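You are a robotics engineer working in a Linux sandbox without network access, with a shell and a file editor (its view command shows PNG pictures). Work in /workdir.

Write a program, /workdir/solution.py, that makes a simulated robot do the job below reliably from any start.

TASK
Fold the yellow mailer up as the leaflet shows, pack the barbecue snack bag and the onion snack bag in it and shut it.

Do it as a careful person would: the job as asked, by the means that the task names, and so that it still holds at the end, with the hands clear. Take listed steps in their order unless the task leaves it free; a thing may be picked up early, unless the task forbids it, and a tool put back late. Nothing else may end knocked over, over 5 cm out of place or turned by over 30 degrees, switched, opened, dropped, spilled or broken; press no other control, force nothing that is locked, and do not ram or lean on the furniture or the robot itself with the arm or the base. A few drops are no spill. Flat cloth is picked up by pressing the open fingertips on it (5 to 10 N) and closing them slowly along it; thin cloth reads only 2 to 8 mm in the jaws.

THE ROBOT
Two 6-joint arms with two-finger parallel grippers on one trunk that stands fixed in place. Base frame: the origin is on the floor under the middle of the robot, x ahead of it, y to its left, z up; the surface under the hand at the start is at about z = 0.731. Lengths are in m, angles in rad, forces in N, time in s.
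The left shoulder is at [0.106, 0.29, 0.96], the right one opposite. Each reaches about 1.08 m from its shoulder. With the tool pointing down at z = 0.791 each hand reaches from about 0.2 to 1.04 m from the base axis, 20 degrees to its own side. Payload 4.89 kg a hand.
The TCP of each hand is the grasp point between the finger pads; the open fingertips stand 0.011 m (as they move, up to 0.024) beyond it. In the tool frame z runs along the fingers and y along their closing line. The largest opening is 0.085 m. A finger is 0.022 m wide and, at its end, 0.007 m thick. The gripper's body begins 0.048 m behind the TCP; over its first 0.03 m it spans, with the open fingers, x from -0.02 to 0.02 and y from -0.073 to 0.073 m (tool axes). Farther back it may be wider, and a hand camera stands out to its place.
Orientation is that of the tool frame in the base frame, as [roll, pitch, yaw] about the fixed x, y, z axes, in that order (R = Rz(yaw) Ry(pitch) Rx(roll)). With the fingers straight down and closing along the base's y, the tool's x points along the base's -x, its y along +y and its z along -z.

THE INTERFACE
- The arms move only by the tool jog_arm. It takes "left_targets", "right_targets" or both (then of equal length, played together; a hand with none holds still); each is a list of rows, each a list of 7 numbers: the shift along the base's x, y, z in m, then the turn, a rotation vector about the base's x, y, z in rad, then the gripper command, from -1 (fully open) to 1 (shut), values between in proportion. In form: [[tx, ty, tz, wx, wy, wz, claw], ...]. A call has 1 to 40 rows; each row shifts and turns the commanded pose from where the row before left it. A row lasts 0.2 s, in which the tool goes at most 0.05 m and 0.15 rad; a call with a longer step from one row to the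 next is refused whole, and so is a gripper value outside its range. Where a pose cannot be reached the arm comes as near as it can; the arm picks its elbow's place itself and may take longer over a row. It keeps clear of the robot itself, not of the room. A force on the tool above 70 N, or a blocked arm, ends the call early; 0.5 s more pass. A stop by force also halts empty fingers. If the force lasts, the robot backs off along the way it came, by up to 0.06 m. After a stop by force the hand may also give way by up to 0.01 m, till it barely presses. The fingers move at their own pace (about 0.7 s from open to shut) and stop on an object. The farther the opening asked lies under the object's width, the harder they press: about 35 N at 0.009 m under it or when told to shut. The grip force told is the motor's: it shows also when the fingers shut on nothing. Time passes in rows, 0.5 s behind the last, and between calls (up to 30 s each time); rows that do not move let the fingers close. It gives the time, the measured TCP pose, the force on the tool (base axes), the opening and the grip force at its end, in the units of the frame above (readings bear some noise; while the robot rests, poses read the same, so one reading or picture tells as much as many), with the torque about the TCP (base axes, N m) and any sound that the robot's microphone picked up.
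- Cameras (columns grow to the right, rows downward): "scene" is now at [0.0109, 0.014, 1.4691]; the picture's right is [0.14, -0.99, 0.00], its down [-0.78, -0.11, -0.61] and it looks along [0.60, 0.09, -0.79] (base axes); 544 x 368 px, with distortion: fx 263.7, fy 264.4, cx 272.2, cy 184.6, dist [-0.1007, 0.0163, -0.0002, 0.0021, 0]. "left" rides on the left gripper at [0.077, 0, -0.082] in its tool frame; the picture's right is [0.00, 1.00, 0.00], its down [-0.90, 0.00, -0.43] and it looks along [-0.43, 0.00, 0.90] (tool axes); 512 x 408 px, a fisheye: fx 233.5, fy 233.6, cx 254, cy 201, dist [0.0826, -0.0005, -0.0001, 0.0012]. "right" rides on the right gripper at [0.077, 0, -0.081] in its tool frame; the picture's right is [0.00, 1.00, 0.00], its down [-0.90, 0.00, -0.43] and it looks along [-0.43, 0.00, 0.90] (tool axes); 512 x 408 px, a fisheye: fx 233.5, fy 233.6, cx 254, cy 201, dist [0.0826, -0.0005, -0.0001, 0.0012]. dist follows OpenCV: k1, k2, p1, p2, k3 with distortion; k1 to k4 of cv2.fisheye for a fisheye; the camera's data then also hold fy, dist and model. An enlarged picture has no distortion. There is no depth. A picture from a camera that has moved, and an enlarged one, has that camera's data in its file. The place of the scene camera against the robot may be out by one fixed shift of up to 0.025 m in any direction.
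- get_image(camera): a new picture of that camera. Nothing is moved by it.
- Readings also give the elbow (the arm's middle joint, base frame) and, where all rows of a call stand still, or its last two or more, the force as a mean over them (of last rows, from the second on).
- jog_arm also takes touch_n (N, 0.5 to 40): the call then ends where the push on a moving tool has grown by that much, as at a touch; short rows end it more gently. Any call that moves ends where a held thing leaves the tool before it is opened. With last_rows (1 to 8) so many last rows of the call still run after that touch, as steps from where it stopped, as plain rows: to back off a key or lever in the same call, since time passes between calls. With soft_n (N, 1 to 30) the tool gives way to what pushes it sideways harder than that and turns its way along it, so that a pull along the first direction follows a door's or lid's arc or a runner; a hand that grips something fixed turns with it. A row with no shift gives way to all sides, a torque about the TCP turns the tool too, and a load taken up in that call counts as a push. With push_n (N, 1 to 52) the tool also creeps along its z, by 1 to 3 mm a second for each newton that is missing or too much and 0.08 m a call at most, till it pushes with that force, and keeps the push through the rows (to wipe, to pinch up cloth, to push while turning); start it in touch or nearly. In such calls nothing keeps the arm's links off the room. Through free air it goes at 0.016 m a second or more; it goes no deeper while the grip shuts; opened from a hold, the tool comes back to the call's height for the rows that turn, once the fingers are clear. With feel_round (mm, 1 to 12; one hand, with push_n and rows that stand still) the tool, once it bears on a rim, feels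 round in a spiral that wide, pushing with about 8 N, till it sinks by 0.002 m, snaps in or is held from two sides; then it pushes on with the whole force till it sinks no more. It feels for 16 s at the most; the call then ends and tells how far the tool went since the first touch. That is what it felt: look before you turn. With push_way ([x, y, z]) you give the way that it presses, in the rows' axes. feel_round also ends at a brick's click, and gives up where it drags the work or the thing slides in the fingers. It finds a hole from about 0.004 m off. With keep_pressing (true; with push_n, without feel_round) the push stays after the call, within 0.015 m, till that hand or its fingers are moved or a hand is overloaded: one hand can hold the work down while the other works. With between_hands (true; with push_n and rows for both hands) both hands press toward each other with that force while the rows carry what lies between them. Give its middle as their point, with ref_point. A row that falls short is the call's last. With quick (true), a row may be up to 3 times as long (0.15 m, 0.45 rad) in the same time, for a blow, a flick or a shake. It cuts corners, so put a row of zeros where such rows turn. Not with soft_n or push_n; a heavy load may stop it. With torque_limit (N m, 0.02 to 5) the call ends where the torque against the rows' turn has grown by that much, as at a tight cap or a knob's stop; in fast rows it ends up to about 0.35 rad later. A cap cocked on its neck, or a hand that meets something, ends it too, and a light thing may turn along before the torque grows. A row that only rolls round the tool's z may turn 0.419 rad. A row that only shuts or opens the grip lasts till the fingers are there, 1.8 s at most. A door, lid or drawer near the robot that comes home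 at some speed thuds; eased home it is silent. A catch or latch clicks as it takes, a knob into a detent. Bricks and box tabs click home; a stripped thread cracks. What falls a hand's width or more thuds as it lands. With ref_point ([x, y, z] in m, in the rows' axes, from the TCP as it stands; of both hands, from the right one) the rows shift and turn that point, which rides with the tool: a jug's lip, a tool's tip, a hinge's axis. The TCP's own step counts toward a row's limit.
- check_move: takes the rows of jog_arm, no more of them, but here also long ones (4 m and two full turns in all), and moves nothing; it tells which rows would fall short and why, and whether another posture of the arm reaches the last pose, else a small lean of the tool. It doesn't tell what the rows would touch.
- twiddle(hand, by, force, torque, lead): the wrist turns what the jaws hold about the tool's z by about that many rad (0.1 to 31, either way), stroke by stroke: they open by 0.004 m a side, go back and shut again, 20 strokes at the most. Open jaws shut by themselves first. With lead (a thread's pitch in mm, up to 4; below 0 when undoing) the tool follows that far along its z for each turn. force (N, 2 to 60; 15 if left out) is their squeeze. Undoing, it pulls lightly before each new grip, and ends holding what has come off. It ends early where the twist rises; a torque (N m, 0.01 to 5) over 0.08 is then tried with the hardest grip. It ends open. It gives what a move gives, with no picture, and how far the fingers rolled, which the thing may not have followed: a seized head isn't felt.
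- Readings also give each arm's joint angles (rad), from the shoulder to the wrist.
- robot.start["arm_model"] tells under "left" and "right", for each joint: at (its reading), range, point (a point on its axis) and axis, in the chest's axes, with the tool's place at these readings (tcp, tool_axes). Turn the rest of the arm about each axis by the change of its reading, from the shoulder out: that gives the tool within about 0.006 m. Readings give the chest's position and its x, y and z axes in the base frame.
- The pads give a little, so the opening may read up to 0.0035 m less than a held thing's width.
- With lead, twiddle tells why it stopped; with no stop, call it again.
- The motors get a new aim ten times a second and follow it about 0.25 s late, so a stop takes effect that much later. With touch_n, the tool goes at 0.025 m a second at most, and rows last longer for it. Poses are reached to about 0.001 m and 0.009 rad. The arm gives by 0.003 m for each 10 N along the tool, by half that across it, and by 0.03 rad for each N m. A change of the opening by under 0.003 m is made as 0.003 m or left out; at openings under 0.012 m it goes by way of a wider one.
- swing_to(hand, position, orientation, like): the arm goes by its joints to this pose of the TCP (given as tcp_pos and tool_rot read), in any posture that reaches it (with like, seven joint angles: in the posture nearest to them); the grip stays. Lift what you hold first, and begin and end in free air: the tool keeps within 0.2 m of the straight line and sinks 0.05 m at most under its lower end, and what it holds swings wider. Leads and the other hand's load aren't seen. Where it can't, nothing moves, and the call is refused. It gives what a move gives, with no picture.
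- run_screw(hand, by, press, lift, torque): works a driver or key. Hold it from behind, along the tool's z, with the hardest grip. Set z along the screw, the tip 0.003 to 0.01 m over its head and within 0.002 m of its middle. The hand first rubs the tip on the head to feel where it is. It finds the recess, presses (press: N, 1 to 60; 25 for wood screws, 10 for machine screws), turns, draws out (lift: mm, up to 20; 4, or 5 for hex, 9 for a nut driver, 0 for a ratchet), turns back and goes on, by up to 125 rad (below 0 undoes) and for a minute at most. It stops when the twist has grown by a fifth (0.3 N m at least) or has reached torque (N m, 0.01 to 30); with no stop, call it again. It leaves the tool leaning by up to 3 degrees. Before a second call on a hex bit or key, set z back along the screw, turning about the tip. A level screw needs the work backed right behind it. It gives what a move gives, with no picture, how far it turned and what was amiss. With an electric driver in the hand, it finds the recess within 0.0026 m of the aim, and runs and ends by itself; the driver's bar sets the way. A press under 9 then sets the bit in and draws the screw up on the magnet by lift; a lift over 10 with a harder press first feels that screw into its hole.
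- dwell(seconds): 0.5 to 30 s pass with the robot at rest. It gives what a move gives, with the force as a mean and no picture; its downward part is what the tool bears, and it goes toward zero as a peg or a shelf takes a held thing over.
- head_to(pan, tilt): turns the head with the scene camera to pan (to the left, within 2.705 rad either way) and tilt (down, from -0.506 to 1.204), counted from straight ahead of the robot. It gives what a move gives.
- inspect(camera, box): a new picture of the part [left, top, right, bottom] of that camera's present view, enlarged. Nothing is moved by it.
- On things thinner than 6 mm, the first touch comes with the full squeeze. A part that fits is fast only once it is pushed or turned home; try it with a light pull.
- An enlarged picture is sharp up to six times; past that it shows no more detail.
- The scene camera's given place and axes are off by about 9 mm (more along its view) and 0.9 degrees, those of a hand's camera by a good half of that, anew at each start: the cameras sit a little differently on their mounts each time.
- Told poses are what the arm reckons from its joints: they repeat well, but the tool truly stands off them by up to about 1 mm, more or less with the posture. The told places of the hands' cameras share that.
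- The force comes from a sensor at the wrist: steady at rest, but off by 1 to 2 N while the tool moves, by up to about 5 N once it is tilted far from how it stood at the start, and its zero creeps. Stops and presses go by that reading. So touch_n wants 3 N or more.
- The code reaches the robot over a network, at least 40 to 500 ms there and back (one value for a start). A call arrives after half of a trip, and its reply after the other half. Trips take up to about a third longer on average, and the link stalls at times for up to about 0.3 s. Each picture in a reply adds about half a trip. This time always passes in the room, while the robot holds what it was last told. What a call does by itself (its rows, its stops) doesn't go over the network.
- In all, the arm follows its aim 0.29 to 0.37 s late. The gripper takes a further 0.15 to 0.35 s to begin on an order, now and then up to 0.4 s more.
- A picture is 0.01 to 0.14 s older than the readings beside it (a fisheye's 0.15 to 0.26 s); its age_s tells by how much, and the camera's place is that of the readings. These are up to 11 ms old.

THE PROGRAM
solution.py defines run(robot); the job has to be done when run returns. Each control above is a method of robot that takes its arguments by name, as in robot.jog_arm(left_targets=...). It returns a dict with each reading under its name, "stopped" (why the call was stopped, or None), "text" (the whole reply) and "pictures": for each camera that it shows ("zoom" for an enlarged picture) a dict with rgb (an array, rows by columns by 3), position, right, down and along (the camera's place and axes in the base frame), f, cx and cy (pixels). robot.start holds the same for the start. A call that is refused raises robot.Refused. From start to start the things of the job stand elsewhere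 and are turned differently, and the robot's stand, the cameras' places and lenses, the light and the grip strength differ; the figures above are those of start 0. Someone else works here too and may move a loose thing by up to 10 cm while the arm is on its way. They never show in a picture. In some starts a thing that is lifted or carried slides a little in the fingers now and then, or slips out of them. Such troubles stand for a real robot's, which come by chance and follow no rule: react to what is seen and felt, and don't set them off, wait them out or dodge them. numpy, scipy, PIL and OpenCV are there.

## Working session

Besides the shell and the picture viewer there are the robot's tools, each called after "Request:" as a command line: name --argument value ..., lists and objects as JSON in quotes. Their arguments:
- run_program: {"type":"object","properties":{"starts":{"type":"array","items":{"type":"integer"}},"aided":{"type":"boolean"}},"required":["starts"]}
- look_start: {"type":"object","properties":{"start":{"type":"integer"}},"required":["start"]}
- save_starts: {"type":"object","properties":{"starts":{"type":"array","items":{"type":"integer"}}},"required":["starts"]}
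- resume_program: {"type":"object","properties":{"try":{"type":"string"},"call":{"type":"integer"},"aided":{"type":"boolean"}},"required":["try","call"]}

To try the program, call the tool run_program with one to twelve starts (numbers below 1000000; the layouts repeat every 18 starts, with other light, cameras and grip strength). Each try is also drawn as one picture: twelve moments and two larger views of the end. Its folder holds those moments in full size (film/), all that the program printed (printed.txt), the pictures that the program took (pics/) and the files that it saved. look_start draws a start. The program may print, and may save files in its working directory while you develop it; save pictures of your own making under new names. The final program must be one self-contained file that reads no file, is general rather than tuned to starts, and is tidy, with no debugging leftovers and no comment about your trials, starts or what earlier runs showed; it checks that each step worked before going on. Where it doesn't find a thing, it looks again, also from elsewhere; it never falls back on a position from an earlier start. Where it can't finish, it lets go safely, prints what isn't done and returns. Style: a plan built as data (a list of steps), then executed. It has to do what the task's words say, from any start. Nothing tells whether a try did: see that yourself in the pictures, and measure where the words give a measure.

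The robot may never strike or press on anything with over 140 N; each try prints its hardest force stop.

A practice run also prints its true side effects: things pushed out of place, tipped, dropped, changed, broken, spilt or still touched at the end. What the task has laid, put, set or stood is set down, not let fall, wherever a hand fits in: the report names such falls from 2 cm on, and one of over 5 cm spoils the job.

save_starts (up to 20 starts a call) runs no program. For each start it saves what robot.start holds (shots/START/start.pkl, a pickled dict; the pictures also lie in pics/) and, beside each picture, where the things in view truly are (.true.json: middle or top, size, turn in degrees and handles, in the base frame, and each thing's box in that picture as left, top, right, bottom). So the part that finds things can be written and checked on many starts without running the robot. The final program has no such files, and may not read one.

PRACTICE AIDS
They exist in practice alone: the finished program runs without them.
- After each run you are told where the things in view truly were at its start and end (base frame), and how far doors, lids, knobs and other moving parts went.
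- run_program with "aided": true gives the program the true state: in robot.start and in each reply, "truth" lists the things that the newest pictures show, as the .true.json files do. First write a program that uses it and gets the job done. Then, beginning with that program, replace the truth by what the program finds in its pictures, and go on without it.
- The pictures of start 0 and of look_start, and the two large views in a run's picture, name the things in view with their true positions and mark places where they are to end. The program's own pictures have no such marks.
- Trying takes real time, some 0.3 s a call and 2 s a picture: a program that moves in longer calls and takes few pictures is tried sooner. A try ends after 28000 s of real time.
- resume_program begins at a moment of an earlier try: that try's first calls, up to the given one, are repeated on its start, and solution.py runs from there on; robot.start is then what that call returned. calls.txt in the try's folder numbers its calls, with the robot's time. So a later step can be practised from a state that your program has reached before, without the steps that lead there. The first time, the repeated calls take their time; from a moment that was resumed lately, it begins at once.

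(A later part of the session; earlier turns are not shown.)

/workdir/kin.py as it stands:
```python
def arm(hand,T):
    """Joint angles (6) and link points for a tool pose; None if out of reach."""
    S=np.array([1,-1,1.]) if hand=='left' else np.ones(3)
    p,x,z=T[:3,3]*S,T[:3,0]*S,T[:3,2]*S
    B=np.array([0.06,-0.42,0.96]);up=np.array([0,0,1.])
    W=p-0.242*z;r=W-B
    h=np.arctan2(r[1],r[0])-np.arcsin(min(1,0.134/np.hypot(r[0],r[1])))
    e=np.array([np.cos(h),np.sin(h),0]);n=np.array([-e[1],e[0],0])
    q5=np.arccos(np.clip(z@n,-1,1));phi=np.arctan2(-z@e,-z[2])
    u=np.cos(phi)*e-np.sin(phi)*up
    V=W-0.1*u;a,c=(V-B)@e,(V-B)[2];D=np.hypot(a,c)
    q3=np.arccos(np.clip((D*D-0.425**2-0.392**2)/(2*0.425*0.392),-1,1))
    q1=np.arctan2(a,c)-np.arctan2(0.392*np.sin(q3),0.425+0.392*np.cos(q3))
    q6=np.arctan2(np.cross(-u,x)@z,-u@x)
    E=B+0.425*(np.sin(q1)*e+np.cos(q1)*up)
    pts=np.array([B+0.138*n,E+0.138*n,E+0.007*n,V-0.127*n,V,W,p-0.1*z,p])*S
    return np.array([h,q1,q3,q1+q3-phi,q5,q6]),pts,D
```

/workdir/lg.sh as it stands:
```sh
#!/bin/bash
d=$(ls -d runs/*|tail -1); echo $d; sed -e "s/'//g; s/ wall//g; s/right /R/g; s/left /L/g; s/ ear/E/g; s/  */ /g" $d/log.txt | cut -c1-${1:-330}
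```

```bash
cd /workdir && ls && cat lib0.py && cat model.py && cat paths.py
```

```text
a1.py
a2.py
cam.py
chk.py
d1.py
d2.py
dry.py
e1.py
e2.py
e3.py
e4.py
e5.py
e6.py
e7.py
g.py
g2.py
g3.py
kin.py
lg.sh
lib0.py
mk.sh
model.py
mont.py
paths.py
pics
runs
shots
solution.py
start0
t1.py
t2.py
t3.py
t4.py
top.py
tr.py
truepose.pkl
import numpy as np, json, time
from scipy.spatial.transform import Rotation as Rot
HANDS=('left','right')
import builtins
def print(*a):
    with open('log.txt','a') as f: builtins.print(*a,file=f)
def unit(v):
    v=np.asarray(v,float); return v/np.linalg.norm(v)
def pose(p,R=np.eye(3)):
    T=np.eye(4);T[:3,:3]=R;T[:3,3]=p;return T
def axes(z,x):
    z=unit(z);x=np.asarray(x,float);x=unit(x-z*(x@z));return np.column_stack([x,np.cross(z,x),z])
def rot(axis,deg): return Rot.from_rotvec(unit(axis)*np.radians(deg)).as_matrix()
def about(p,axis,deg):
    R=rot(axis,deg);p=np.asarray(p,float);return pose(p-R@p,R)
def claw(w): return float(np.clip(1-2*w/0.085,-1,1))
class Bot:
    def __init__(s,robot):
        s.robot=robot;s.last=robot.start
        s.cmd={h:s.meas(h) for h in HANDS}
        s.w={h:(0.0 if s.last[h+'_gripper_force']>5 else s.last[h+'_width']) for h in HANDS}
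        s.truth={}
        s.note(robot.start)
    def note(s,r):
        if 'left_tcp_pos' in r: s.last=r
        t=r.get('truth')
        if t:
            if isinstance(t,dict): t=t.get('things',[])
            s.fresh={x['name'].replace('yellow mailer ',''):x for x in t}
            s.truth.update(s.fresh)
        return r
    def meas(s,h): return pose(s.last[h+'_tcp_pos'],Rot.from_euler('xyz',s.last[h+'_tool_rot']).as_matrix())
    def force(s,h): return np.array(s.last[h+'_force'])
    def move(s,left=None,right=None,v=0.2,wv=0.7,wl=None,wr=None,hold=0,**kw):
        paths={h:p for h,p in zip(HANDS,(left,right)) if p is not None}
        for h,w in zip(HANDS,(wl,wr)):
            if w is not None: s.w[h]=w; paths.setdefault(h,[s.cmd[h]])
        paths={h:([p] if isinstance(p,np.ndarray) and p.ndim==2 else list(p)) for h,p in paths.items()}
        n=max(len(p) for p in paths.values())
        rows={h:[] for h in paths};cur=dict(s.cmd)
        for i in range(n):
            d={}
            for h,p in paths.items():
                T=p[min(i,len(p)-1)]
                w=s.w[h];Q=put(np.linalg.inv(E)@T,[(a*x,c*y,z) for a in(1,-1) for c in(1,-1) for x,y,z in((.011,w/2+.0075,reach(w)),(.014,w/2+.032,reach(w)-.048),(.014,.07,-.06))]+[(.1,0,-.08)])
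                if np.maximum(Q[:,2],-Q[:,1]-0.003).min()<(-0.009 if v<0.075 or T[2,3]>cur[h][2,3] else 0.002): raise RuntimeError('floor')
                d[h]=np.r_[T[:3,3]-cur[h][:3,3],Rot.from_matrix(T[:3,:3]@cur[h][:3,:3].T).as_rotvec()];cur[h]=T
            k=max(1,int(np.ceil(max(max(np.linalg.norm(x[:3])/(v*.2),np.linalg.norm(x[3:])/(wv*.2)) for x in d.values()))))
            for h in paths: rows[h]+=[[*map(float,d[h]/k),claw(s.w[h])]]*k
        for h in paths: rows[h]+=[[0,0,0,0,0,0,claw(s.w[h])]]*hold
        N=len(next(iter(rows.values())));i=0
        while i<N:
            r=s.note(s.robot.jog_arm(**{h+'_targets':rows[h][i:i+40] for h in rows},**kw))
            extra=[l for l in r['text'].split('\n') if not l.startswith(('stops so far: 2','left_','right_','chest','head','clock','left joints','right joints')) and 'changed by as much' not in l]
            if extra: print('   >',extra)
            if 'out of reach' in r['text']: raise RuntimeError('reach')
            if 'its limit' in r['text'] or max(np.linalg.norm(s.force(h)) for h in HANDS)>30: s.ang('force');raise RuntimeError('force')
            if r['stopped']:
                ab={}
                for h in rows:
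                    T=s.cmd[h];ab[h]=[]
                    for q in rows[h]:
                        T=pose(T[:3,3]+q[:3],Rot.from_rotvec(q[3:6]).as_matrix()@T[:3,:3]);ab[h].append(T)
                for h in HANDS: s.cmd[h]=s.meas(h)
                if 'held thing' in r['text']:
                    k=min(N-1,i+int(r['text'].split('stopped in row ')[1].split()[0])-1)
                    return s.move(**{h:ab[h][k:] for h in ab},v=v*1.01,wv=wv*1.01,**kw)
                return r
            i+=40
        s.cmd=cur
        if 'push_n' in kw or 'soft_n' in kw:
            for h in paths: s.cmd[h]=s.meas(h)
        return r
    def pic(s,cam='scene'): return s.note(s.robot.get_image(camera=cam))
    def zoom(s,cam,box): return s.note(s.robot.inspect(camera=cam,box=[int(b) for b in box]))
    def mailer(s):
        m=s.truth['yellow mailer']
        return pose([*m['centre'][:2],m['foot_top_z'][0]],rot([0,0,1],m['yaw']))
    def ang(s,tag=''):
        m=s.fresh.get('yellow mailer',{})
        print(tag,'t=%.1f'%s.last['clock'],m.get('centre'),m.get('yaw'),m.get('tilt'),{k:v['now'] for k,v in s.fresh.items() if abs(v.get('now',0))>0.5})
    def st(s,h,tag='',M=np.eye(4)):
        print(tag,h,(np.linalg.inv(M)@s.meas(h))[:3,3].round(4),'F',(M[:3,:3].T@s.force(h)).round(1),'w',s.last[h+'_width'],s.last[h+'_gripper_force'])
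TIP=0.024
def tip(p,z,x,l=TIP):
    R=axes(z,x);return pose(np.asarray(p,float)-l*R[:,2],R)
def mirrored(pts, sx=1, sy=1):
    return np.array(pts, float) * [sx, sy] / 1000
def arc(cx, cy, r, a, b, n=5):
    return [(cx + r * np.cos(t), cy + r * np.sin(t)) for t in np.radians(np.linspace(a, b, n))]
def blank():
    """name: (parent, outward direction, distance of the crease from the middle, outline)."""
    ear = [(83.4, 126), (110, 124), (134.5, 109.5), (134.5, 63), (130, 58), (83.4, 57.5)]
    wing = [(77.5, 129), (90, 131), (105, 139), (122, 153), (140, 175), (140, 210), (77.5, 231)]
    box = lambda x0, x1, y0, y1: [(x0, y0), (x1, y0), (x1, y1), (x0, y1)]
    P = {'base': (None, None, 0, mirrored(box(-85.8, 85.8, -56, 56))),
         'front': ('base', (0, -1), 56, mirrored([(83.4, -128), (83.4, -56), (-83.4, -56), (-83.4, -128)] + arc(0, -128, 10, 180, 0))),
         'back': ('base', (0, 1), 56, mirrored(box(-83.4, 83.4, 56, 128))),
         'lid': ('back', (0, 1), 128, mirrored(box(-77.5, 77.5, 128, 238))),
         'tuck': ('lid', (0, 1), 238, mirrored([(-73, 238), (73, 238)] + arc(53, 284, 20, 0, 90) + arc(-53, 284, 20, 90, 180)))}
    for side, s in (('left', -1), ('right', 1)):
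        P[side + ' front ear'] = ('front', (s, 0), 83.4, mirrored(ear, s, -1))
        P[side + ' back ear'] = ('back', (s, 0), 83.4, mirrored(ear, s))
        P[side + ' outer'] = ('base', (s, 0), 85.8, mirrored(box(85.8, 157.8, -56, 56), s))
        P[side + ' top'] = (side + ' outer', (s, 0), 157.8, mirrored(box(157.8, 162.6, -54, 54), s))
        P[side + ' inner'] = (side + ' top', (s, 0), 162.6, mirrored([(162.6, -53.5), (232.5, -50.5), (232.5, 50.5), (162.6, 53.5)], s))
        P[side + ' wing'] = ('lid', (s, 0), 77.5, mirrored(wing, s))
    return P
PANELS = blank()
def panel_pose(name, angles):
    """Where the flat panel goes, in the mailer's frame, at these crease angles (degrees)."""
    parent, out, at, _ = PANELS[name]
    if parent is None:
        return np.eye(4)
    o = np.array([*out, 0.])
    return panel_pose(parent, angles) @ about(o * at / 1000 + [0, 0, 0.001], np.cross(o, [0, 0, 1]), angles.get(name, 0))
def put(T, p):
    return np.asarray(p, float) @ T[:3, :3].T + T[:3, 3]
def tool(lx=0, ly=0, cam=-90):
    """Tool axes with the wrist leaning lx degrees toward +x and ly toward +y, the camera on the side cam."""
    return axes(-np.array([np.tan(np.radians(lx)), np.tan(np.radians(ly)), 1]), [np.cos(np.radians(cam)), np.sin(np.radians(cam)), 0])
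def reach(w):
    """How far the fingertips stand beyond the TCP at this opening."""
    return np.sqrt(0.0575 ** 2 - (w / 2 - 0.0057) ** 2) - 0.0335
def finger(p, R, w=0.0, side=0):
    """The TCP pose that has a fingertip (side 0: the middle of both) at p."""
    return pose(np.asarray(p, float) - R @ [0, side * (w / 2 + 0.0037), reach(w)], R)
def against(P, u, v, R, w=0.0, side=0, gap=0.0):
    """The TCP pose with the fingertip on the outer face of the panel placed at P."""
    n = -P[:3, 2]
    half = abs(n @ R[:, 0]) * 0.011 + abs(n @ R[:, 1]) * (0.0037 if side else 0.0075)
    return finger(put(P, [u, v, 0]) + n * (half + gap), R, w, side)
def between(keys, step=8):
    """Rows between the key rows, their first column at most step apart."""
    keys = np.array(keys, float)
    out = [keys[0]]
    for a, b in zip(keys, keys[1:]):
        out += list(np.linspace(a, b, max(1, int(np.ceil(abs(b[0] - a[0]) / step))) + 1)[1:])
    return out
FLIP = np.diag([-1., 1, 1, 1])
def handed(T, s):
    """A tool pose meant for the right side, for side s."""
    return T if s > 0 else FLIP @ T @ np.diag([1., -1, 1, 1])
```

```bash
cd /workdir && cat d1.py && cat d2.py && cat mk.sh && tail -20 solution.py
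```

```text
def shift(v): return pose(np.asarray(v,float))
def spot(E,x,y,psi): return E@pose([x,y,0],rot([0,0,1],psi))
def glide(A,B,step=10):
    """Mailer poses from A to B."""
    a=np.degrees(Rot.from_matrix(A[:3,:3].T@B[:3,:3]).as_rotvec()[2]);n=int(abs(a)/step)+1
    return [pose(A[:3,3]+(B[:3,3]-A[:3,3])*t,A[:3,:3]@rot([0,0,1],a*t)) for t in np.linspace(0,1,n+1)[1:]]
UP=lambda h:shift([0,0,h])
BACK=lambda d:shift([0,0,-d])
SIDE={1:'right',-1:'left'}
def go(b,h,path,w=None,**k):
    if w is not None:k['wl' if h=='left' else 'wr']=w
    return b.move(**{h:path},**k)
def now(b,n):
    n={'front':'front wall','back':'back wall','tuck':'tuck flap'}.get(n,n)
    for a,c in((' outer',' outer wall'),(' top',' wall top'),(' inner',' inner wall'),(' wing',' lid wing')):
        if n.endswith(a):n=n.replace(a,c)
    return b.truth.get(n,{}).get('now',np.nan)
def angles(b): return {n:now(b,n) for n in PANELS if n!='base'}
def park(b,h):
    s=1 if h=='right' else -1
    T=b.cmd[h];z=E[2,3]+0.27
    go(b,h,[UP(max(0,z-T[2,3]))@T,E@pose([CX+s*0.3,0.05,0.27],tool(s*10,0,-90))])
def view(b,r=0.2):
    p=b.robot.start['pictures']['scene'] if 'scene' in b.robot.start.get('pictures',{}) else b.pic()['pictures']['scene']
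    d=put(b.mailer(),[0,0.02,0.08])-p['position'];z=d@p['along']
    u,v,k=p['cx']+p['f']*(d@p['right'])/z,p['cy']+p['f']*(d@p['down'])/z,p['f']*r/z
    b.zoom('scene',[u-k*1.45,v-k,u+k*1.45,v+k]);b.ang('view')
def cage(b):
    M=b.mailer();G=spot(E,CX,0.095,0)
    f={'left':lambda z:finger([-0.1345-0.009,0.056+0.0125,z],tool(0,0,180)@rot([0,0,1],0)),'right':lambda z:finger([0.1345+0.009,-0.056-0.0125,z],tool(0,0,-90))}
    f['left']=lambda z:finger([-0.1345-0.009,0.056+0.0125,z],tool(0,0,-90))
    b.move(**{h:M@f[h](0.16) for h in f},wl=0,wr=0)
    b.move(**{h:M@f[h](0.008) for h in f})
    b.move(**{h:M@f[h](-0.0015) for h in f},v=0.02)
    b.move(**{h:[m@f[h](-0.0015) for m in glide(M,G,3)] for h in f},v=0.07);b.ang('caged')
    b.move(**{h:G@f[h](0.06) for h in f})
def pin(b,h,T,w):
    go(b,h,[UP(0.05)@T,UP(0.006)@T],w);go(b,h,UP(-0.006)@T,v=0.03);b.st(h,'pin',b.mailer())
def scoop(P,u,v,out,R,s,w=0,side=0):
    """Finger under the edge point (u,v) of the panel at P, s beyond it."""
    n=-P[:3,2];o=P[:3,:3]@[*out,0];z=R[:,2]
    if z@n<=0: return against(P,u-out[0]*s,v-out[1]*s,R,w,side)
    m=unit(np.cross(np.cross(o,n),z));m*=np.sign(m@n)
    half=abs(m@R[:,0])*0.011+abs(m@R[:,1])*(0.0037 if side else 0.0075)
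    return finger(put(P,[u,v,0])+z*s+m*half,R,w,side)
def front(b):
    M=b.mailer();R=tool(20,-28,0);P=lambda a:panel_pose('front',{'front':a})
    pin(b,'left',M@finger([-0.04,0.068,0.005],tool(-30,0,180),0.05),0.05)
    S=lambda a:M@scoop(P(a),0.055,-0.128,(0,-1),R,0.02)
    out=M@shift([0,-0.022,0])@np.linalg.inv(M)@S(0)
    go(b,'right',[UP(0.08)@out,out])
    go(b,'right',[S(a) for a in range(0,61,6)],v=0.08);b.ang('60')
    A=lambda a:M@against(P(a),0.05,-0.108,R)
    go(b,'right',[A(a) for a in np.linspace(66,146,11)],v=0.1,hold=2);b.st('right','',M);b.ang('146')
    go(b,'right',[A(a) for a in np.linspace(146,68,8)]+[A(68)@BACK(0.06)]);b.ang('rest')
    go(b,'left',UP(0.05)@b.cmd['left']);park(b,'left')
def grab(b,h,x,lx,cam,a=None):
    M=b.mailer();a0=now(b,'front')
    G=lambda a:panel_pose('front',{'front':a-90})@finger([x,-0.056,0.036],tool(lx,0,cam))
    go(b,h,M@G(a0)@BACK(0.08),0.045)
    go(b,h,M@G(a0));go(b,h,M@G(a0),0,hold=3)
    if a: go(b,h,M@G(a),v=0.05)
    b.st(h,'grab',M);b.ang()
    return G(a or a0)
def carry(b,h,G,goal):
    go(b,h,[m@G for m in glide(b.cmd[h]@np.linalg.inv(G),goal)],v=0.1,wv=0.5);b.ang('carried')
    print((np.linalg.inv(goal)@b.mailer())[:2,[0,3]].round(4))
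def drop(b,h):
    go(b,h,b.cmd[h],0.04,hold=3);go(b,h,b.cmd[h]@BACK(0.08))
def turn1(b):
    go(b,'right',b.mailer()@finger([0.03,-0.08,0.15],tool(0,-10,-90)))
    G=grab(b,'right',0.03,0,180);carry(b,'right',G,spot(E,CX,0.165,125));drop(b,'right')
def back(b):
    M=b.mailer();P=lambda a:panel_pose('back',{'back':a})
    T=M@finger([-0.146,-0.015,0.007],tool(-36,0,180),0.05)
    go(b,'right',UP(0.11)@T)
    pin(b,'right',T,0.05)
    R=tool(20,54,75)
    S=lambda a,s:M@scoop(P(a),-0.04,0.304,(0,1),R,s)
    out=UP(-0.004)@S(0,-0.02)
    go(b,'left',[UP(0.1)@out,out],0);go(b,'left',UP(-0.004)@S(0,0.022),v=0.08)
    go(b,'left',[S(a,0.022+a*0.0002) for a in range(0,36,5)],v=0.1);b.ang('35')
    keys=[(40,-40,215,20,54,75),(50,-35,195,18,54,76),(65,-30,150,15,52,78),(80,-30,100,12,50,80),(92,-30,58,10,45,82),(145,-30,54,5,25,86)]
    A=lambda a,u,r,lx,ly,c:M@against(P(a),u/1000,0.056+r/1000,tool(lx,ly,c))
    for k0,k1 in zip(keys,keys[1:]):
        go(b,'left',[A(*k) for k in between([k0,k1],4)],v=0.12)
    b.st('left','',M);view(b,0.25)
    go(b,'left',[A(*k) for k in between([keys[-1],(66,-30,56,10,48,82)])]);go(b,'left',b.cmd['left']@BACK(0.1));b.ang('rest')
    go(b,'left',M@finger([0,0.25,0.25],tool(0,30,100)))
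    go(b,'right',UP(0.12)@T);park(b,'left')
def turn2(b):
    G=grab(b,'right',0.03,0,180);carry(b,'right',G,spot(E,CX,0.12,0));drop(b,'right')
    go(b,'right',b.mailer()@finger([0.15,-0.1,0.18],tool(10,-10,-90)))
BACK_EAR=[(-25,38,32,50,35,0),(0,38,32,50,32,0),(45,38,32,52,5,0),(90,38,36,52,-22,-20),(125,38,40,40,-32,-30),(158,36,40,20,-30,-40)]
FRONT_EAR=[(-30,38,42,20,-25,0),(0,38,42,20,-25,0),(90,38,42,20,-10,-10),(158,36,42,15,0,-30)]
def ears(b,s):
    M=b.mailer();h,o=SIDE[s],SIDE[-s]
    W=lambda T:M@handed(T,s)
    T=W(finger([-0.135,0,0.005],tool(-25,0,180),0.05))
    go(b,o,T@BACK(0.15),0.05);pin(b,o,T,0.05)
    for which,keys,sy in(('back',BACK_EAR,1),('front',FRONT_EAR,-1)):
        n='right %s ear'%which;wall=now(b,which)
        A=lambda a,u,r,lx,ly,c:W(against(panel_pose(n,{which:wall,n:a}),0.0834+u/1000,sy*(0.056+r/1000),tool(lx,ly,c)))
        ks=between(keys,12);path=[A(*k) for k in ks]
        go(b,h,[path[0]@BACK(0.14),path[0]],0)
        go(b,h,path,v=0.1,hold=2);b.st(h,'',M);b.ang(which)
        ret=[A(*k) for k in ks[::-1] if k[0]>65]
        go(b,h,ret+[ret[-1]@BACK(0.12)]);b.ang('rest')
    go(b,o,T@BACK(0.15))
def sidewall(b,s):
    h,o=SIDE[s],SIDE[-s];park(b,h)
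    G=grab(b,o,-s*0.035,-s*25,180 if s>0 else 0,90);M=spot(E,CX,0.12,-s*35);carry(b,o,G,M)
    W=lambda T:M@handed(T,s);w=0.055
    R=tool(40,0,-90);side=int(-np.sign(R[0,1]))
    P=lambda a,f=0:panel_pose('right inner',{'right outer':a,'right top':f/2,'right inner':f/2})
    S=lambda a,d:W(scoop(P(a),0.2325,-0.03,(1,0),R,d,w,side))
    out=W(shift([0.02,0,0])@scoop(P(0),0.2325,-0.03,(1,0),R,0.022,w,side))
    go(b,h,[UP(0.15)@out,out],w)
    go(b,h,[S(a,0.022) for a in range(0,51,5)],v=0.1);b.ang('50')
    A=lambda a,f,u,v,lx:W(against(P(a,f),u/1000,v/1000,tool(lx,0,-90),w,side))
    go(b,h,[A(*k) for k in between([(55,0,205,-28,42),(90,0,200,-5,30)],5)],v=0.1);b.ang('90')
    for k0,k1 in(((0,200,30),(45,203,15)),((45,203,15),(90,205,0))):
        go(b,h,[A(90,f,u,-5,l) for f,u,l in between([k0,k1])],v=0.08);b.ang(k1[0]);b.st(h,'',M)
    view(b)
def pinch(b,s):
    h,o=SIDE[s],SIDE[-s];M=b.mailer();W=lambda T:M@handed(T,s)
    Q=lambda w,z:W(finger([0.088-w/2,-0.005,z],tool(0,0,-90),w))
    for w,z in((0.055,0.064),(0.05,0.05),(0.04,0.038),(0.03,0.032),(0.02,0.03),(0.013,0.03),(0.0,0.03)):
        T=Q(max(w,0.0075),z) if z<0.06 else W(shift([0.006,0,0])@finger([0.088-w/2,-0.005,z],tool(0,0,-90),w))
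        go(b,h,T,w,v=0.04,hold=2);b.ang(w);b.st(h,'',M)
    go(b,h,b.cmd[h],0.03,hold=3);go(b,h,UP(0.08)@b.cmd[h]);b.ang('let go')
    drop(b,o);view(b)
E=pose([0.649-0.16*np.cos(0.1047),0.031+0.16*np.sin(0.1047),0.726],rot([0,0,1],-96));CX=-0.074
def brief(b,tag,*ns): print(tag,[now(b,n) for n in ns],b.truth['yellow mailer']['tilt'])
def frontear(b,s):
    h,o=SIDE[s],SIDE[-s];park(b,h)
    G=grab(b,o,-s*0.035,-s*25,180 if s>0 else 0,86)
    M=b.mailer();W=lambda T:M@handed(T,s);n='right front ear'
    A=lambda a,u,r,lx,ly,c:W(against(panel_pose(n,{'front':86,n:a}),0.0834+u/1000,-(0.056+r/1000),tool(lx,ly,c)))
    ks=between([(-30,38,42,20,-20,0),(0,38,42,20,-20,0),(90,38,42,25,0,-10),(156,36,42,25,12,-20)],12);path=[A(*k) for k in ks]
    go(b,h,[path[0]@BACK(0.14),path[0]],0)
    go(b,h,path,v=0.1,hold=2);b.ang('ear')
    ret=[A(*k) for k in ks[::-1] if k[0]>65]
    go(b,h,ret+[ret[-1]@BACK(0.12)]);b.ang('rest')
    if s>0:
        A=lambda a,u=0.06:W(against(panel_pose('back',{'back':a}),u,0.275,tool(50,25,0)))
        go(b,h,[W(finger([0.22,0.1,0.18],tool(45,10,0))),A(42,0.2),A(42)])
        for a in(70,88,95):
            go(b,h,[A(x) for x in np.linspace(42,a,7)],hold=2);brief(b,a,'back','lid','right back ear')
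            go(b,h,[A(x) for x in np.linspace(a,42,7)],v=0.05,hold=2);brief(b,'rest','back','lid','right back ear')
        go(b,h,[A(42,0.2),W(finger([0.22,0.1,0.18],tool(45,10,0)))])
    drop(b,o);park(b,o)
def lock(b,s):
    h,o=SIDE[s],SIDE[-s];view(b);M=b.mailer();b.w[h]=0.05;goal=spot(E,CX,0.11,10*s)
    b.move(**{k:[m@np.linalg.inv(M)@b.cmd[k] for m in glide(M,goal,4)] for k in HANDS},v=0.1,wv=0.4);b.ang('turned')
    M=b.mailer();W=lambda T:M@handed(T,s)
    N=[SIDE[s]+x for x in(' outer',' top',' inner',' front ear',' back ear')]+['front','back']
    drop(b,o);brief(b,'dropped',*N)
    A=lambda a,u=-0.118:W(against(panel_pose('back',{'back':a}),u,0.185,tool(-52,20,180)))
    go(b,o,[W(finger([-0.2,-0.03,0.2],tool(-45,0,180))),A(50,-0.2),A(50)],0)
    go(b,o,[A(x) for x in np.linspace(50,89,7)],hold=2);brief(b,'lid up',*N);b.ang()
    Q=lambda w,z:W(finger([0.0875-w/2,-0.005,z],tool(0,0,-90),w))
    for w,z in((0.04,0.044),(0.03,0.040),(0.02,0.036),(0.013,0.032),(0.0,0.03),(0,0.027),(0,0.024)):
        go(b,h,Q(max(w,0.0075),z),w,v=0.04,hold=2);brief(b,w,*N);b.st(h,'',M)
    go(b,h,b.cmd[h],0.03,hold=3);go(b,h,UP(0.08)@b.cmd[h]);brief(b,'let go',*N)
    go(b,o,[A(x) for x in np.linspace(89,55,7)]+[A(55,-0.2)],hold=2);brief(b,'lid off',*N)
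    park(b,h);view(b,0.15)
def leave(b,s):
    h,o=SIDE[s],SIDE[-s];view(b);M=b.mailer();W=lambda T:M@handed(T,s);w=b.w[h]=0.055
    P=lambda a:panel_pose('right inner',{'right outer':a})
    A=lambda a,lx:W(against(P(a),0.205,-0.005,tool(lx,0,-90),w,1))
    go(b,h,[A(*k) for k in between([(85,30),(38,45)])]+[A(38,45)@BACK(0.04)]);park(b,h)
    carry(b,o,np.linalg.inv(M)@b.cmd[o],spot(E,CX,0.11,0));drop(b,o);b.ang('left')
def holdlid(b,s):
    o=SIDE[-s];M=b.mailer();W=lambda T:M@handed(T,s);a0=now(b,'back')
    G=lambda a:W(panel_pose('back',{'back':a-90})@finger([-0.078,0.056,0.125],tool(-55,0,180))@shift([0,0,0.0]))
    G=lambda a:W(panel_pose('back',{'back':a-90})@finger([-0.058,0.056,0.15],tool(-50,0,180)))
    go(b,o,[W(finger([-0.2,-0.03,0.2],tool(-45,0,180))),G(a0)@BACK(0.1)],0.06)
    go(b,o,G(a0));go(b,o,G(a0),0,hold=3);b.ang('lid held');b.stand=[G(a) for a in np.linspace(a0,92,6)]
def roll(b,s):
    h,o=SIDE[s],SIDE[-s];M=b.mailer();W=lambda T:M@handed(T,s);w=0.055
    N=[SIDE[s]+x for x in(' outer',' top',' inner',' front ear',' back ear')]+['front','back']
    P=lambda a,f=0:panel_pose('right inner',{'right outer':a,'right top':f/2,'right inner':f/2})
    A=lambda a,f,u,lx:W(against(P(a,f),u/1000,-0.008,tool(lx,0,-90),w,1))
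    a0=33;S=lambda a:W(scoop(P(a),0.2325,-0.008,(1,0),tool(35,0,-90),0.026,w,1));out=shift(M[:3,0]*s*0.03)@S(a0)
    go(b,h,[UP(0.1)@out,out],w)
    go(b,h,[S(a) for a in np.linspace(a0,55,5)]+[A(*k) for k in between([(60,0,205,35),(90,0,200,30)],5)],v=0.1);brief(b,'90',*N)
    go(b,o,b.stand,v=0.08);brief(b,'stood',*N);b.ang()
    go(b,h,[A(90,*k) for k in between([(0,200,30),(90,205,0)])],v=0.08);brief(b,'180',*N);b.ang()
    Q=lambda w,z,x:W(finger([x-w/2,-0.008,z],tool(0,0,-90),w))
    for w,z,x in((0.055,0.062,0.093),(0.05,0.05,0.088),(0.04,0.042,0.0875),(0.03,0.037,0.0875),(0.02,0.034,0.0875),(0.013,0.032,0.087),(0.0,0.03,0.087),(0,0.027,0.087),(0,0.024,0.087)):
        go(b,h,Q(max(w,0.0075),z,x),w,v=0.04,hold=2);brief(b,w,*N);b.st(h,'',M)
    go(b,h,b.cmd[h],0.03,hold=3);brief(b,'opened',*N);view(b,0.15)

def more(b):
    view(b);M=b.mailer();go(b,'left',M@about([0,0.056,0],[1,0,0],5)@np.linalg.inv(M)@b.cmd['left'],v=0.05);b.ang('more')
#!/bin/bash
cat lib0.py kin.py model.py paths.py d1.py > solution.py
[ -f d2.py ] && cat d2.py >> solution.py
cat >> solution.py <<EOF
def run(robot):
    import pickle
    b=Bot(robot)
    for c in """$* None""".split():
        pickle.dump(({k:v for k,v in b.last.items() if k!='pictures'},b.truth),open('s%.1f.pkl'%b.last['clock'],'wb'))
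        print("##",c,b.last["clock"]);eval(c)
EOF
    P=lambda a,f=0:panel_pose('right inner',{'right outer':a,'right top':f/2,'right inner':f/2})
    A=lambda a,f,u,lx:W(against(P(a,f),u/1000,-0.008,tool(lx,0,-90),w,1))
    a0=33;S=lambda a:W(scoop(P(a),0.2325,-0.008,(1,0),tool(35,0,-90),0.026,w,1));out=shift(M[:3,0]*s*0.03)@S(a0)
    go(b,h,[UP(0.1)@out,out],w)
    go(b,h,[S(a) for a in np.linspace(a0,55,5)]+[A(*k) for k in between([(60,0,205,35),(90,0,200,30)],5)],v=0.1);brief(b,'90',*N)
    go(b,o,b.stand,v=0.08);brief(b,'stood',*N);b.ang()
    go(b,h,[A(90,*k) for k in between([(0,200,30),(90,205,0)])],v=0.08);brief(b,'180',*N);b.ang()
    Q=lambda w,z,x:W(finger([x-w/2,-0.008,z],tool(0,0,-90),w))
    for w,z,x in((0.055,0.062,0.093),(0.05,0.05,0.088),(0.04,0.042,0.0875),(0.03,0.037,0.0875),(0.02,0.034,0.0875),(0.013,0.032,0.087),(0.0,0.03,0.087),(0,0.027,0.087),(0,0.024,0.087)):
        go(b,h,Q(max(w,0.0075),z,x),w,v=0.04,hold=2);brief(b,w,*N);b.st(h,'',M)
    go(b,h,b.cmd[h],0.03,hold=3);brief(b,'opened',*N);view(b,0.15)

def more(b):
    view(b);M=b.mailer();go(b,'left',M@about([0,0.056,0],[1,0,0],5)@np.linalg.inv(M)@b.cmd['left'],v=0.05);b.ang('more')
def run(robot):
    import pickle
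    b=Bot(robot)
    for c in """view(b) holdlid(b,1) roll(b,1) None""".split():
        pickle.dump(({k:v for k,v in b.last.items() if k!='pictures'},b.truth),open('s%.1f.pkl'%b.last['clock'],'wb'))
        print("##",c,b.last["clock"]);eval(c)
```

Request:
resume_program --try "023_start13" --call 120 --aided true

```text
start 13: the program ran to its end; ended at 320 s after 21 calls; force stops 0; side effects: order lid is still touched; order left dust is still touched; order right inner is still touched; picture: runs/026_start13/film.png
truly, at the start (base frame, m): yellow mailer middle [0.649, 0.031, 0.727], turned -105.0 degrees; barbecue snack bag middle [0.675, -0.269, 0.793], turned 85.0 degrees; yellow mailer inside top [0.653, 0.03, 0.728], turned -105.0 degrees; onion snack bag middle [0.609, -0.263, 0.793], turned 85.0 degrees; bag spout middle [0.771, -0.448, 0.759], turned -96.0 degrees; yellow mailer left front ear middle [0.589, 0.158, 0.727], turned to -0.0 degrees (shut 90.0, open 0.0); yellow mailer front wall middle [0.561, 0.054, 0.727], turned to 0.0 degrees (shut 90.0, open 0.0); wooden bag holder middle [0.642, -0.266, 0.75], turned 85.0 degrees; spacer sleeve middle [0.818, -0.523, 0.794], turned -96.0 degrees; yellow mailer left outer wall middle [0.68, 0.149, 0.727], turned to -0.0 degrees (shut 90.0, open 0.0); yellow mailer left wall top middle [0.689, 0.186, 0.727], turned to 0.0 degrees (shut 90.0, open 0.0); yellow mailer left inner wall middle [0.699, 0.222, 0.727], turned to 0.0 degrees (shut 90.0, open 0.0); yellow mailer right front ear middle [0.535, -0.051, 0.727], turned to -0.0 degrees (shut 90.0, open 0.0); yellow mailer left back ear middle [0.764, 0.113, 0.727], turned to 0.0 degrees (shut 90.0, open 0.0); yellow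 mailer right inner wall middle [0.599, -0.161, 0.727], turned to 0.0 degrees (shut 90.0, open 0.0); yellow mailer back wall middle [0.738, 0.008, 0.727], turned to -0.0 degrees (shut 90.0, open 0.0)
truly, at the end (base frame, m): yellow mailer middle [0.603, 0.109, 0.727], turned -97.0 degrees; barbecue snack bag middle [0.675, -0.269, 0.793], turned 85.0 degrees; yellow mailer inside top [0.607, 0.109, 0.728], turned -97.0 degrees; onion snack bag middle [0.609, -0.263, 0.793], turned 85.0 degrees; yellow mailer right wall top middle [0.594, 0.025, 0.801], turned to 38.4 degrees (shut 90.0, open 0.0); yellow mailer right inner wall middle [0.596, 0.043, 0.772], turned to 114.3 degrees (shut 90.0, open 0.0); yellow mailer right outer wall middle [0.594, 0.024, 0.764], turned to 89.8 degrees (shut 90.0, open 0.0); yellow mailer right front ear middle [0.552, 0.031, 0.768], turned to 89.4 degrees (shut 90.0, open 0.0); yellow mailer right back ear middle [0.625, 0.022, 0.762], turned to 89.5 degrees (shut 90.0, open 0.0); yellow mailer left lid wing middle [0.671, 0.207, 0.855], turned to -0.3 degrees (shut 90.0, open 0.0); yellow mailer lid middle [0.659, 0.103, 0.854], turned to 3.2 degrees (shut 90.0, open 0.0); yellow mailer tuck flap middle [0.656, 0.103, 0.942], turned to 0.5 degrees (shut 90.0, open 0.0); yellow mailer right lid wing middle [0.647, -0.001, 0.855], turned to 0.1 degrees (shut 90.0, open 0.0); yellow mailer back wall middle [0.66, 0.103, 0.764], turned to 88.7 degrees (shut 90.0, open 0.0); yellow mailer front wall middle [0.537, 0.117, 0.762], turned to 73.0 degrees (shut 90.0, open 0.0); yellow mailer left back ear middle [0.646, 0.194, 0.762], turned to 76.2 degrees (shut 90.0, open 0.0)
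truly, parts that move: yellow mailer left front ear turns from 90 (shut) to 0 (open) degrees: -0 at the start, -0 to 82 on the way, 82 at the end; yellow mailer front wall turns from 90 (shut) to 0 (open) degrees: 0 at the start, 0 to 89.9 on the way, 73 at the end; yellow mailer left outer wall turns from 90 (shut) to 0 (open) degrees: -0 at the start, -0 to 0.1 on the way, 0.1 at the end; yellow mailer left wall top turns from 90 (shut) to 0 (open) degrees: 0 at the start, 0 to 0.5 on the way, 0.5 at the end; yellow mailer left inner wall turns from 90 (shut) to 0 (open) degrees: 0 at the start, 0 to 0.1 on the way, 0.1 at the end; yellow mailer right front ear turns from 90 (shut) to 0 (open) degrees: -0 at the start, -0 to 97.4 on the way, 89.4 at the end; yellow mailer left back ear turns from 90 (shut) to 0 (open) degrees: 0 at the start, 0 to 76.2 on the way, 76.2 at the end; yellow mailer right inner wall turns from 90 (shut) to 0 (open) degrees: 0 at the start, 0 to 127.8 on the way, 114.3 at the end
```

```bash
cd /workdir && ./lg.sh; ls runs/026_start13/pics | tail -3
```

```text
runs/026_start13
## view(b) 285.0
view t=285.0 [0.607, 0.11, 0.728] -97.0 0 {LfrontE: 82.0, front: 73.4, LbackE: 76.2, back: 60.4, RfrontE: 80.9, lid: 0.6, RbackE: 74.8, Router: 35.8}
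## holdlid(b,1) 285.0
lid held t=292.1 [0.607, 0.11, 0.728] -97.0 0 {lid: 0.7, tuck flap: 1.0, LbackE: 76.2, back: 59.9, LfrontE: 82.0, RbackE: 74.8, Rinner: 1.2}
## roll(b,1) 292.1
90 [86.3, 4.6, 4.0, 88.2, 87.5, 71.8, 59.8] 0
stood [86.5, 4.4, 3.9, 88.2, 89.3, 71.8, 89.7] 0
 t=300.7 [0.605, 0.11, 0.728] -97.0 0 {Rinner: 3.9, Rtop: 4.4, lid: 2.4, Router: 86.5, tuck flap: 1.0, RfrontE: 88.2, RbackE: 89.3, LbackE: 76.2, back: 89.7, LfrontE: 82.0}
180 [90.3, 58.5, 30.7, 97.4, 90.0, 71.8, 89.7] 0
 t=304.1 [0.604, 0.111, 0.727] -97.0 0 {Rtop: 58.5, Rinner: 30.7, Router: 90.3, RfrontE: 97.4, RbackE: 90.0, lid: 2.2, back: 89.7, front: 71.8, LbackE: 76.2}
0.055 [90.3, 48.1, 60.5, 95.6, 90.0, 71.8, 89.7] 0
 R[ 0.0658 -0.0073 0.0817] F [1. 0.3 1.8] w 0.0557 0.1
0.05 [90.3, 42.7, 78.9, 93.5, 89.9, 71.8, 89.7] 0
 R[ 0.0632 -0.0076 0.0708] F [0.4 0.1 1.8] w 0.0507 0.3
0.04 [89.2, 36.4, 98.1, 89.2, 89.5, 71.8, 89.6] 0
 R[ 0.0678 -0.007 0.0647] F [-0.8 0.3 3.1] w 0.04 0.7
0.03 [89.7, 31.4, 111.4, 89.4, 89.5, 71.9, 89.4] 0
 R[ 0.071 -0.0077 0.0622] F [-5.6 0.7 4.8] w 0.0328 6.2
0.02 [90.0, 35.2, 117.4, 89.5, 89.6, 72.1, 89.0] 0
 R[ 0.0756 -0.0077 0.0596] F [-6.7 0.9 4.4] w 0.0255 12.1
0.013 [90.2, 39.9, 122.4, 89.7, 89.8, 72.2, 88.9] 0
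 R[ 0.079 -0.0078 0.0574] F [-4.4 1.3 4.3] w 0.0188 12.7
0.0 [90.3, 49.7, 127.8, 90.1, 89.9, 72.3, 88.9] 0
 R[ 0.0831 -0.0077 0.0555] F [-1.5 0.3 5.3] w 0.0076 14.5
0 [90.3, 50.7, 126.8, 90.1, 89.9, 72.5, 88.9] 0
 R[ 0.083 -0.0077 0.0555] F [ 1.9 -1.4 12.4] w 0.0076 14.8
0 [90.3, 51.5, 126.4, 90.1, 89.9, 72.7, 89.0] 0
 R[ 0.0832 -0.0077 0.0554] F [ 1.3 -2.8 18.4] w 0.0076 14.1
opened [89.8, 38.7, 114.1, 89.4, 89.5, 73.0, 88.7] 0
view t=320.2 [0.603, 0.109, 0.727] -97.0 0 {Rtop: 38.4, Rinner: 114.2, Router: 89.8, RfrontE: 89.4, RbackE: 89.5, lid: 3.2, back: 88.7, front: 73.0, LbackE: 76.2, LfrontE: 82.0}
## None 320.2
180_scene.png
181_zoom.json
181_zoom.png
```

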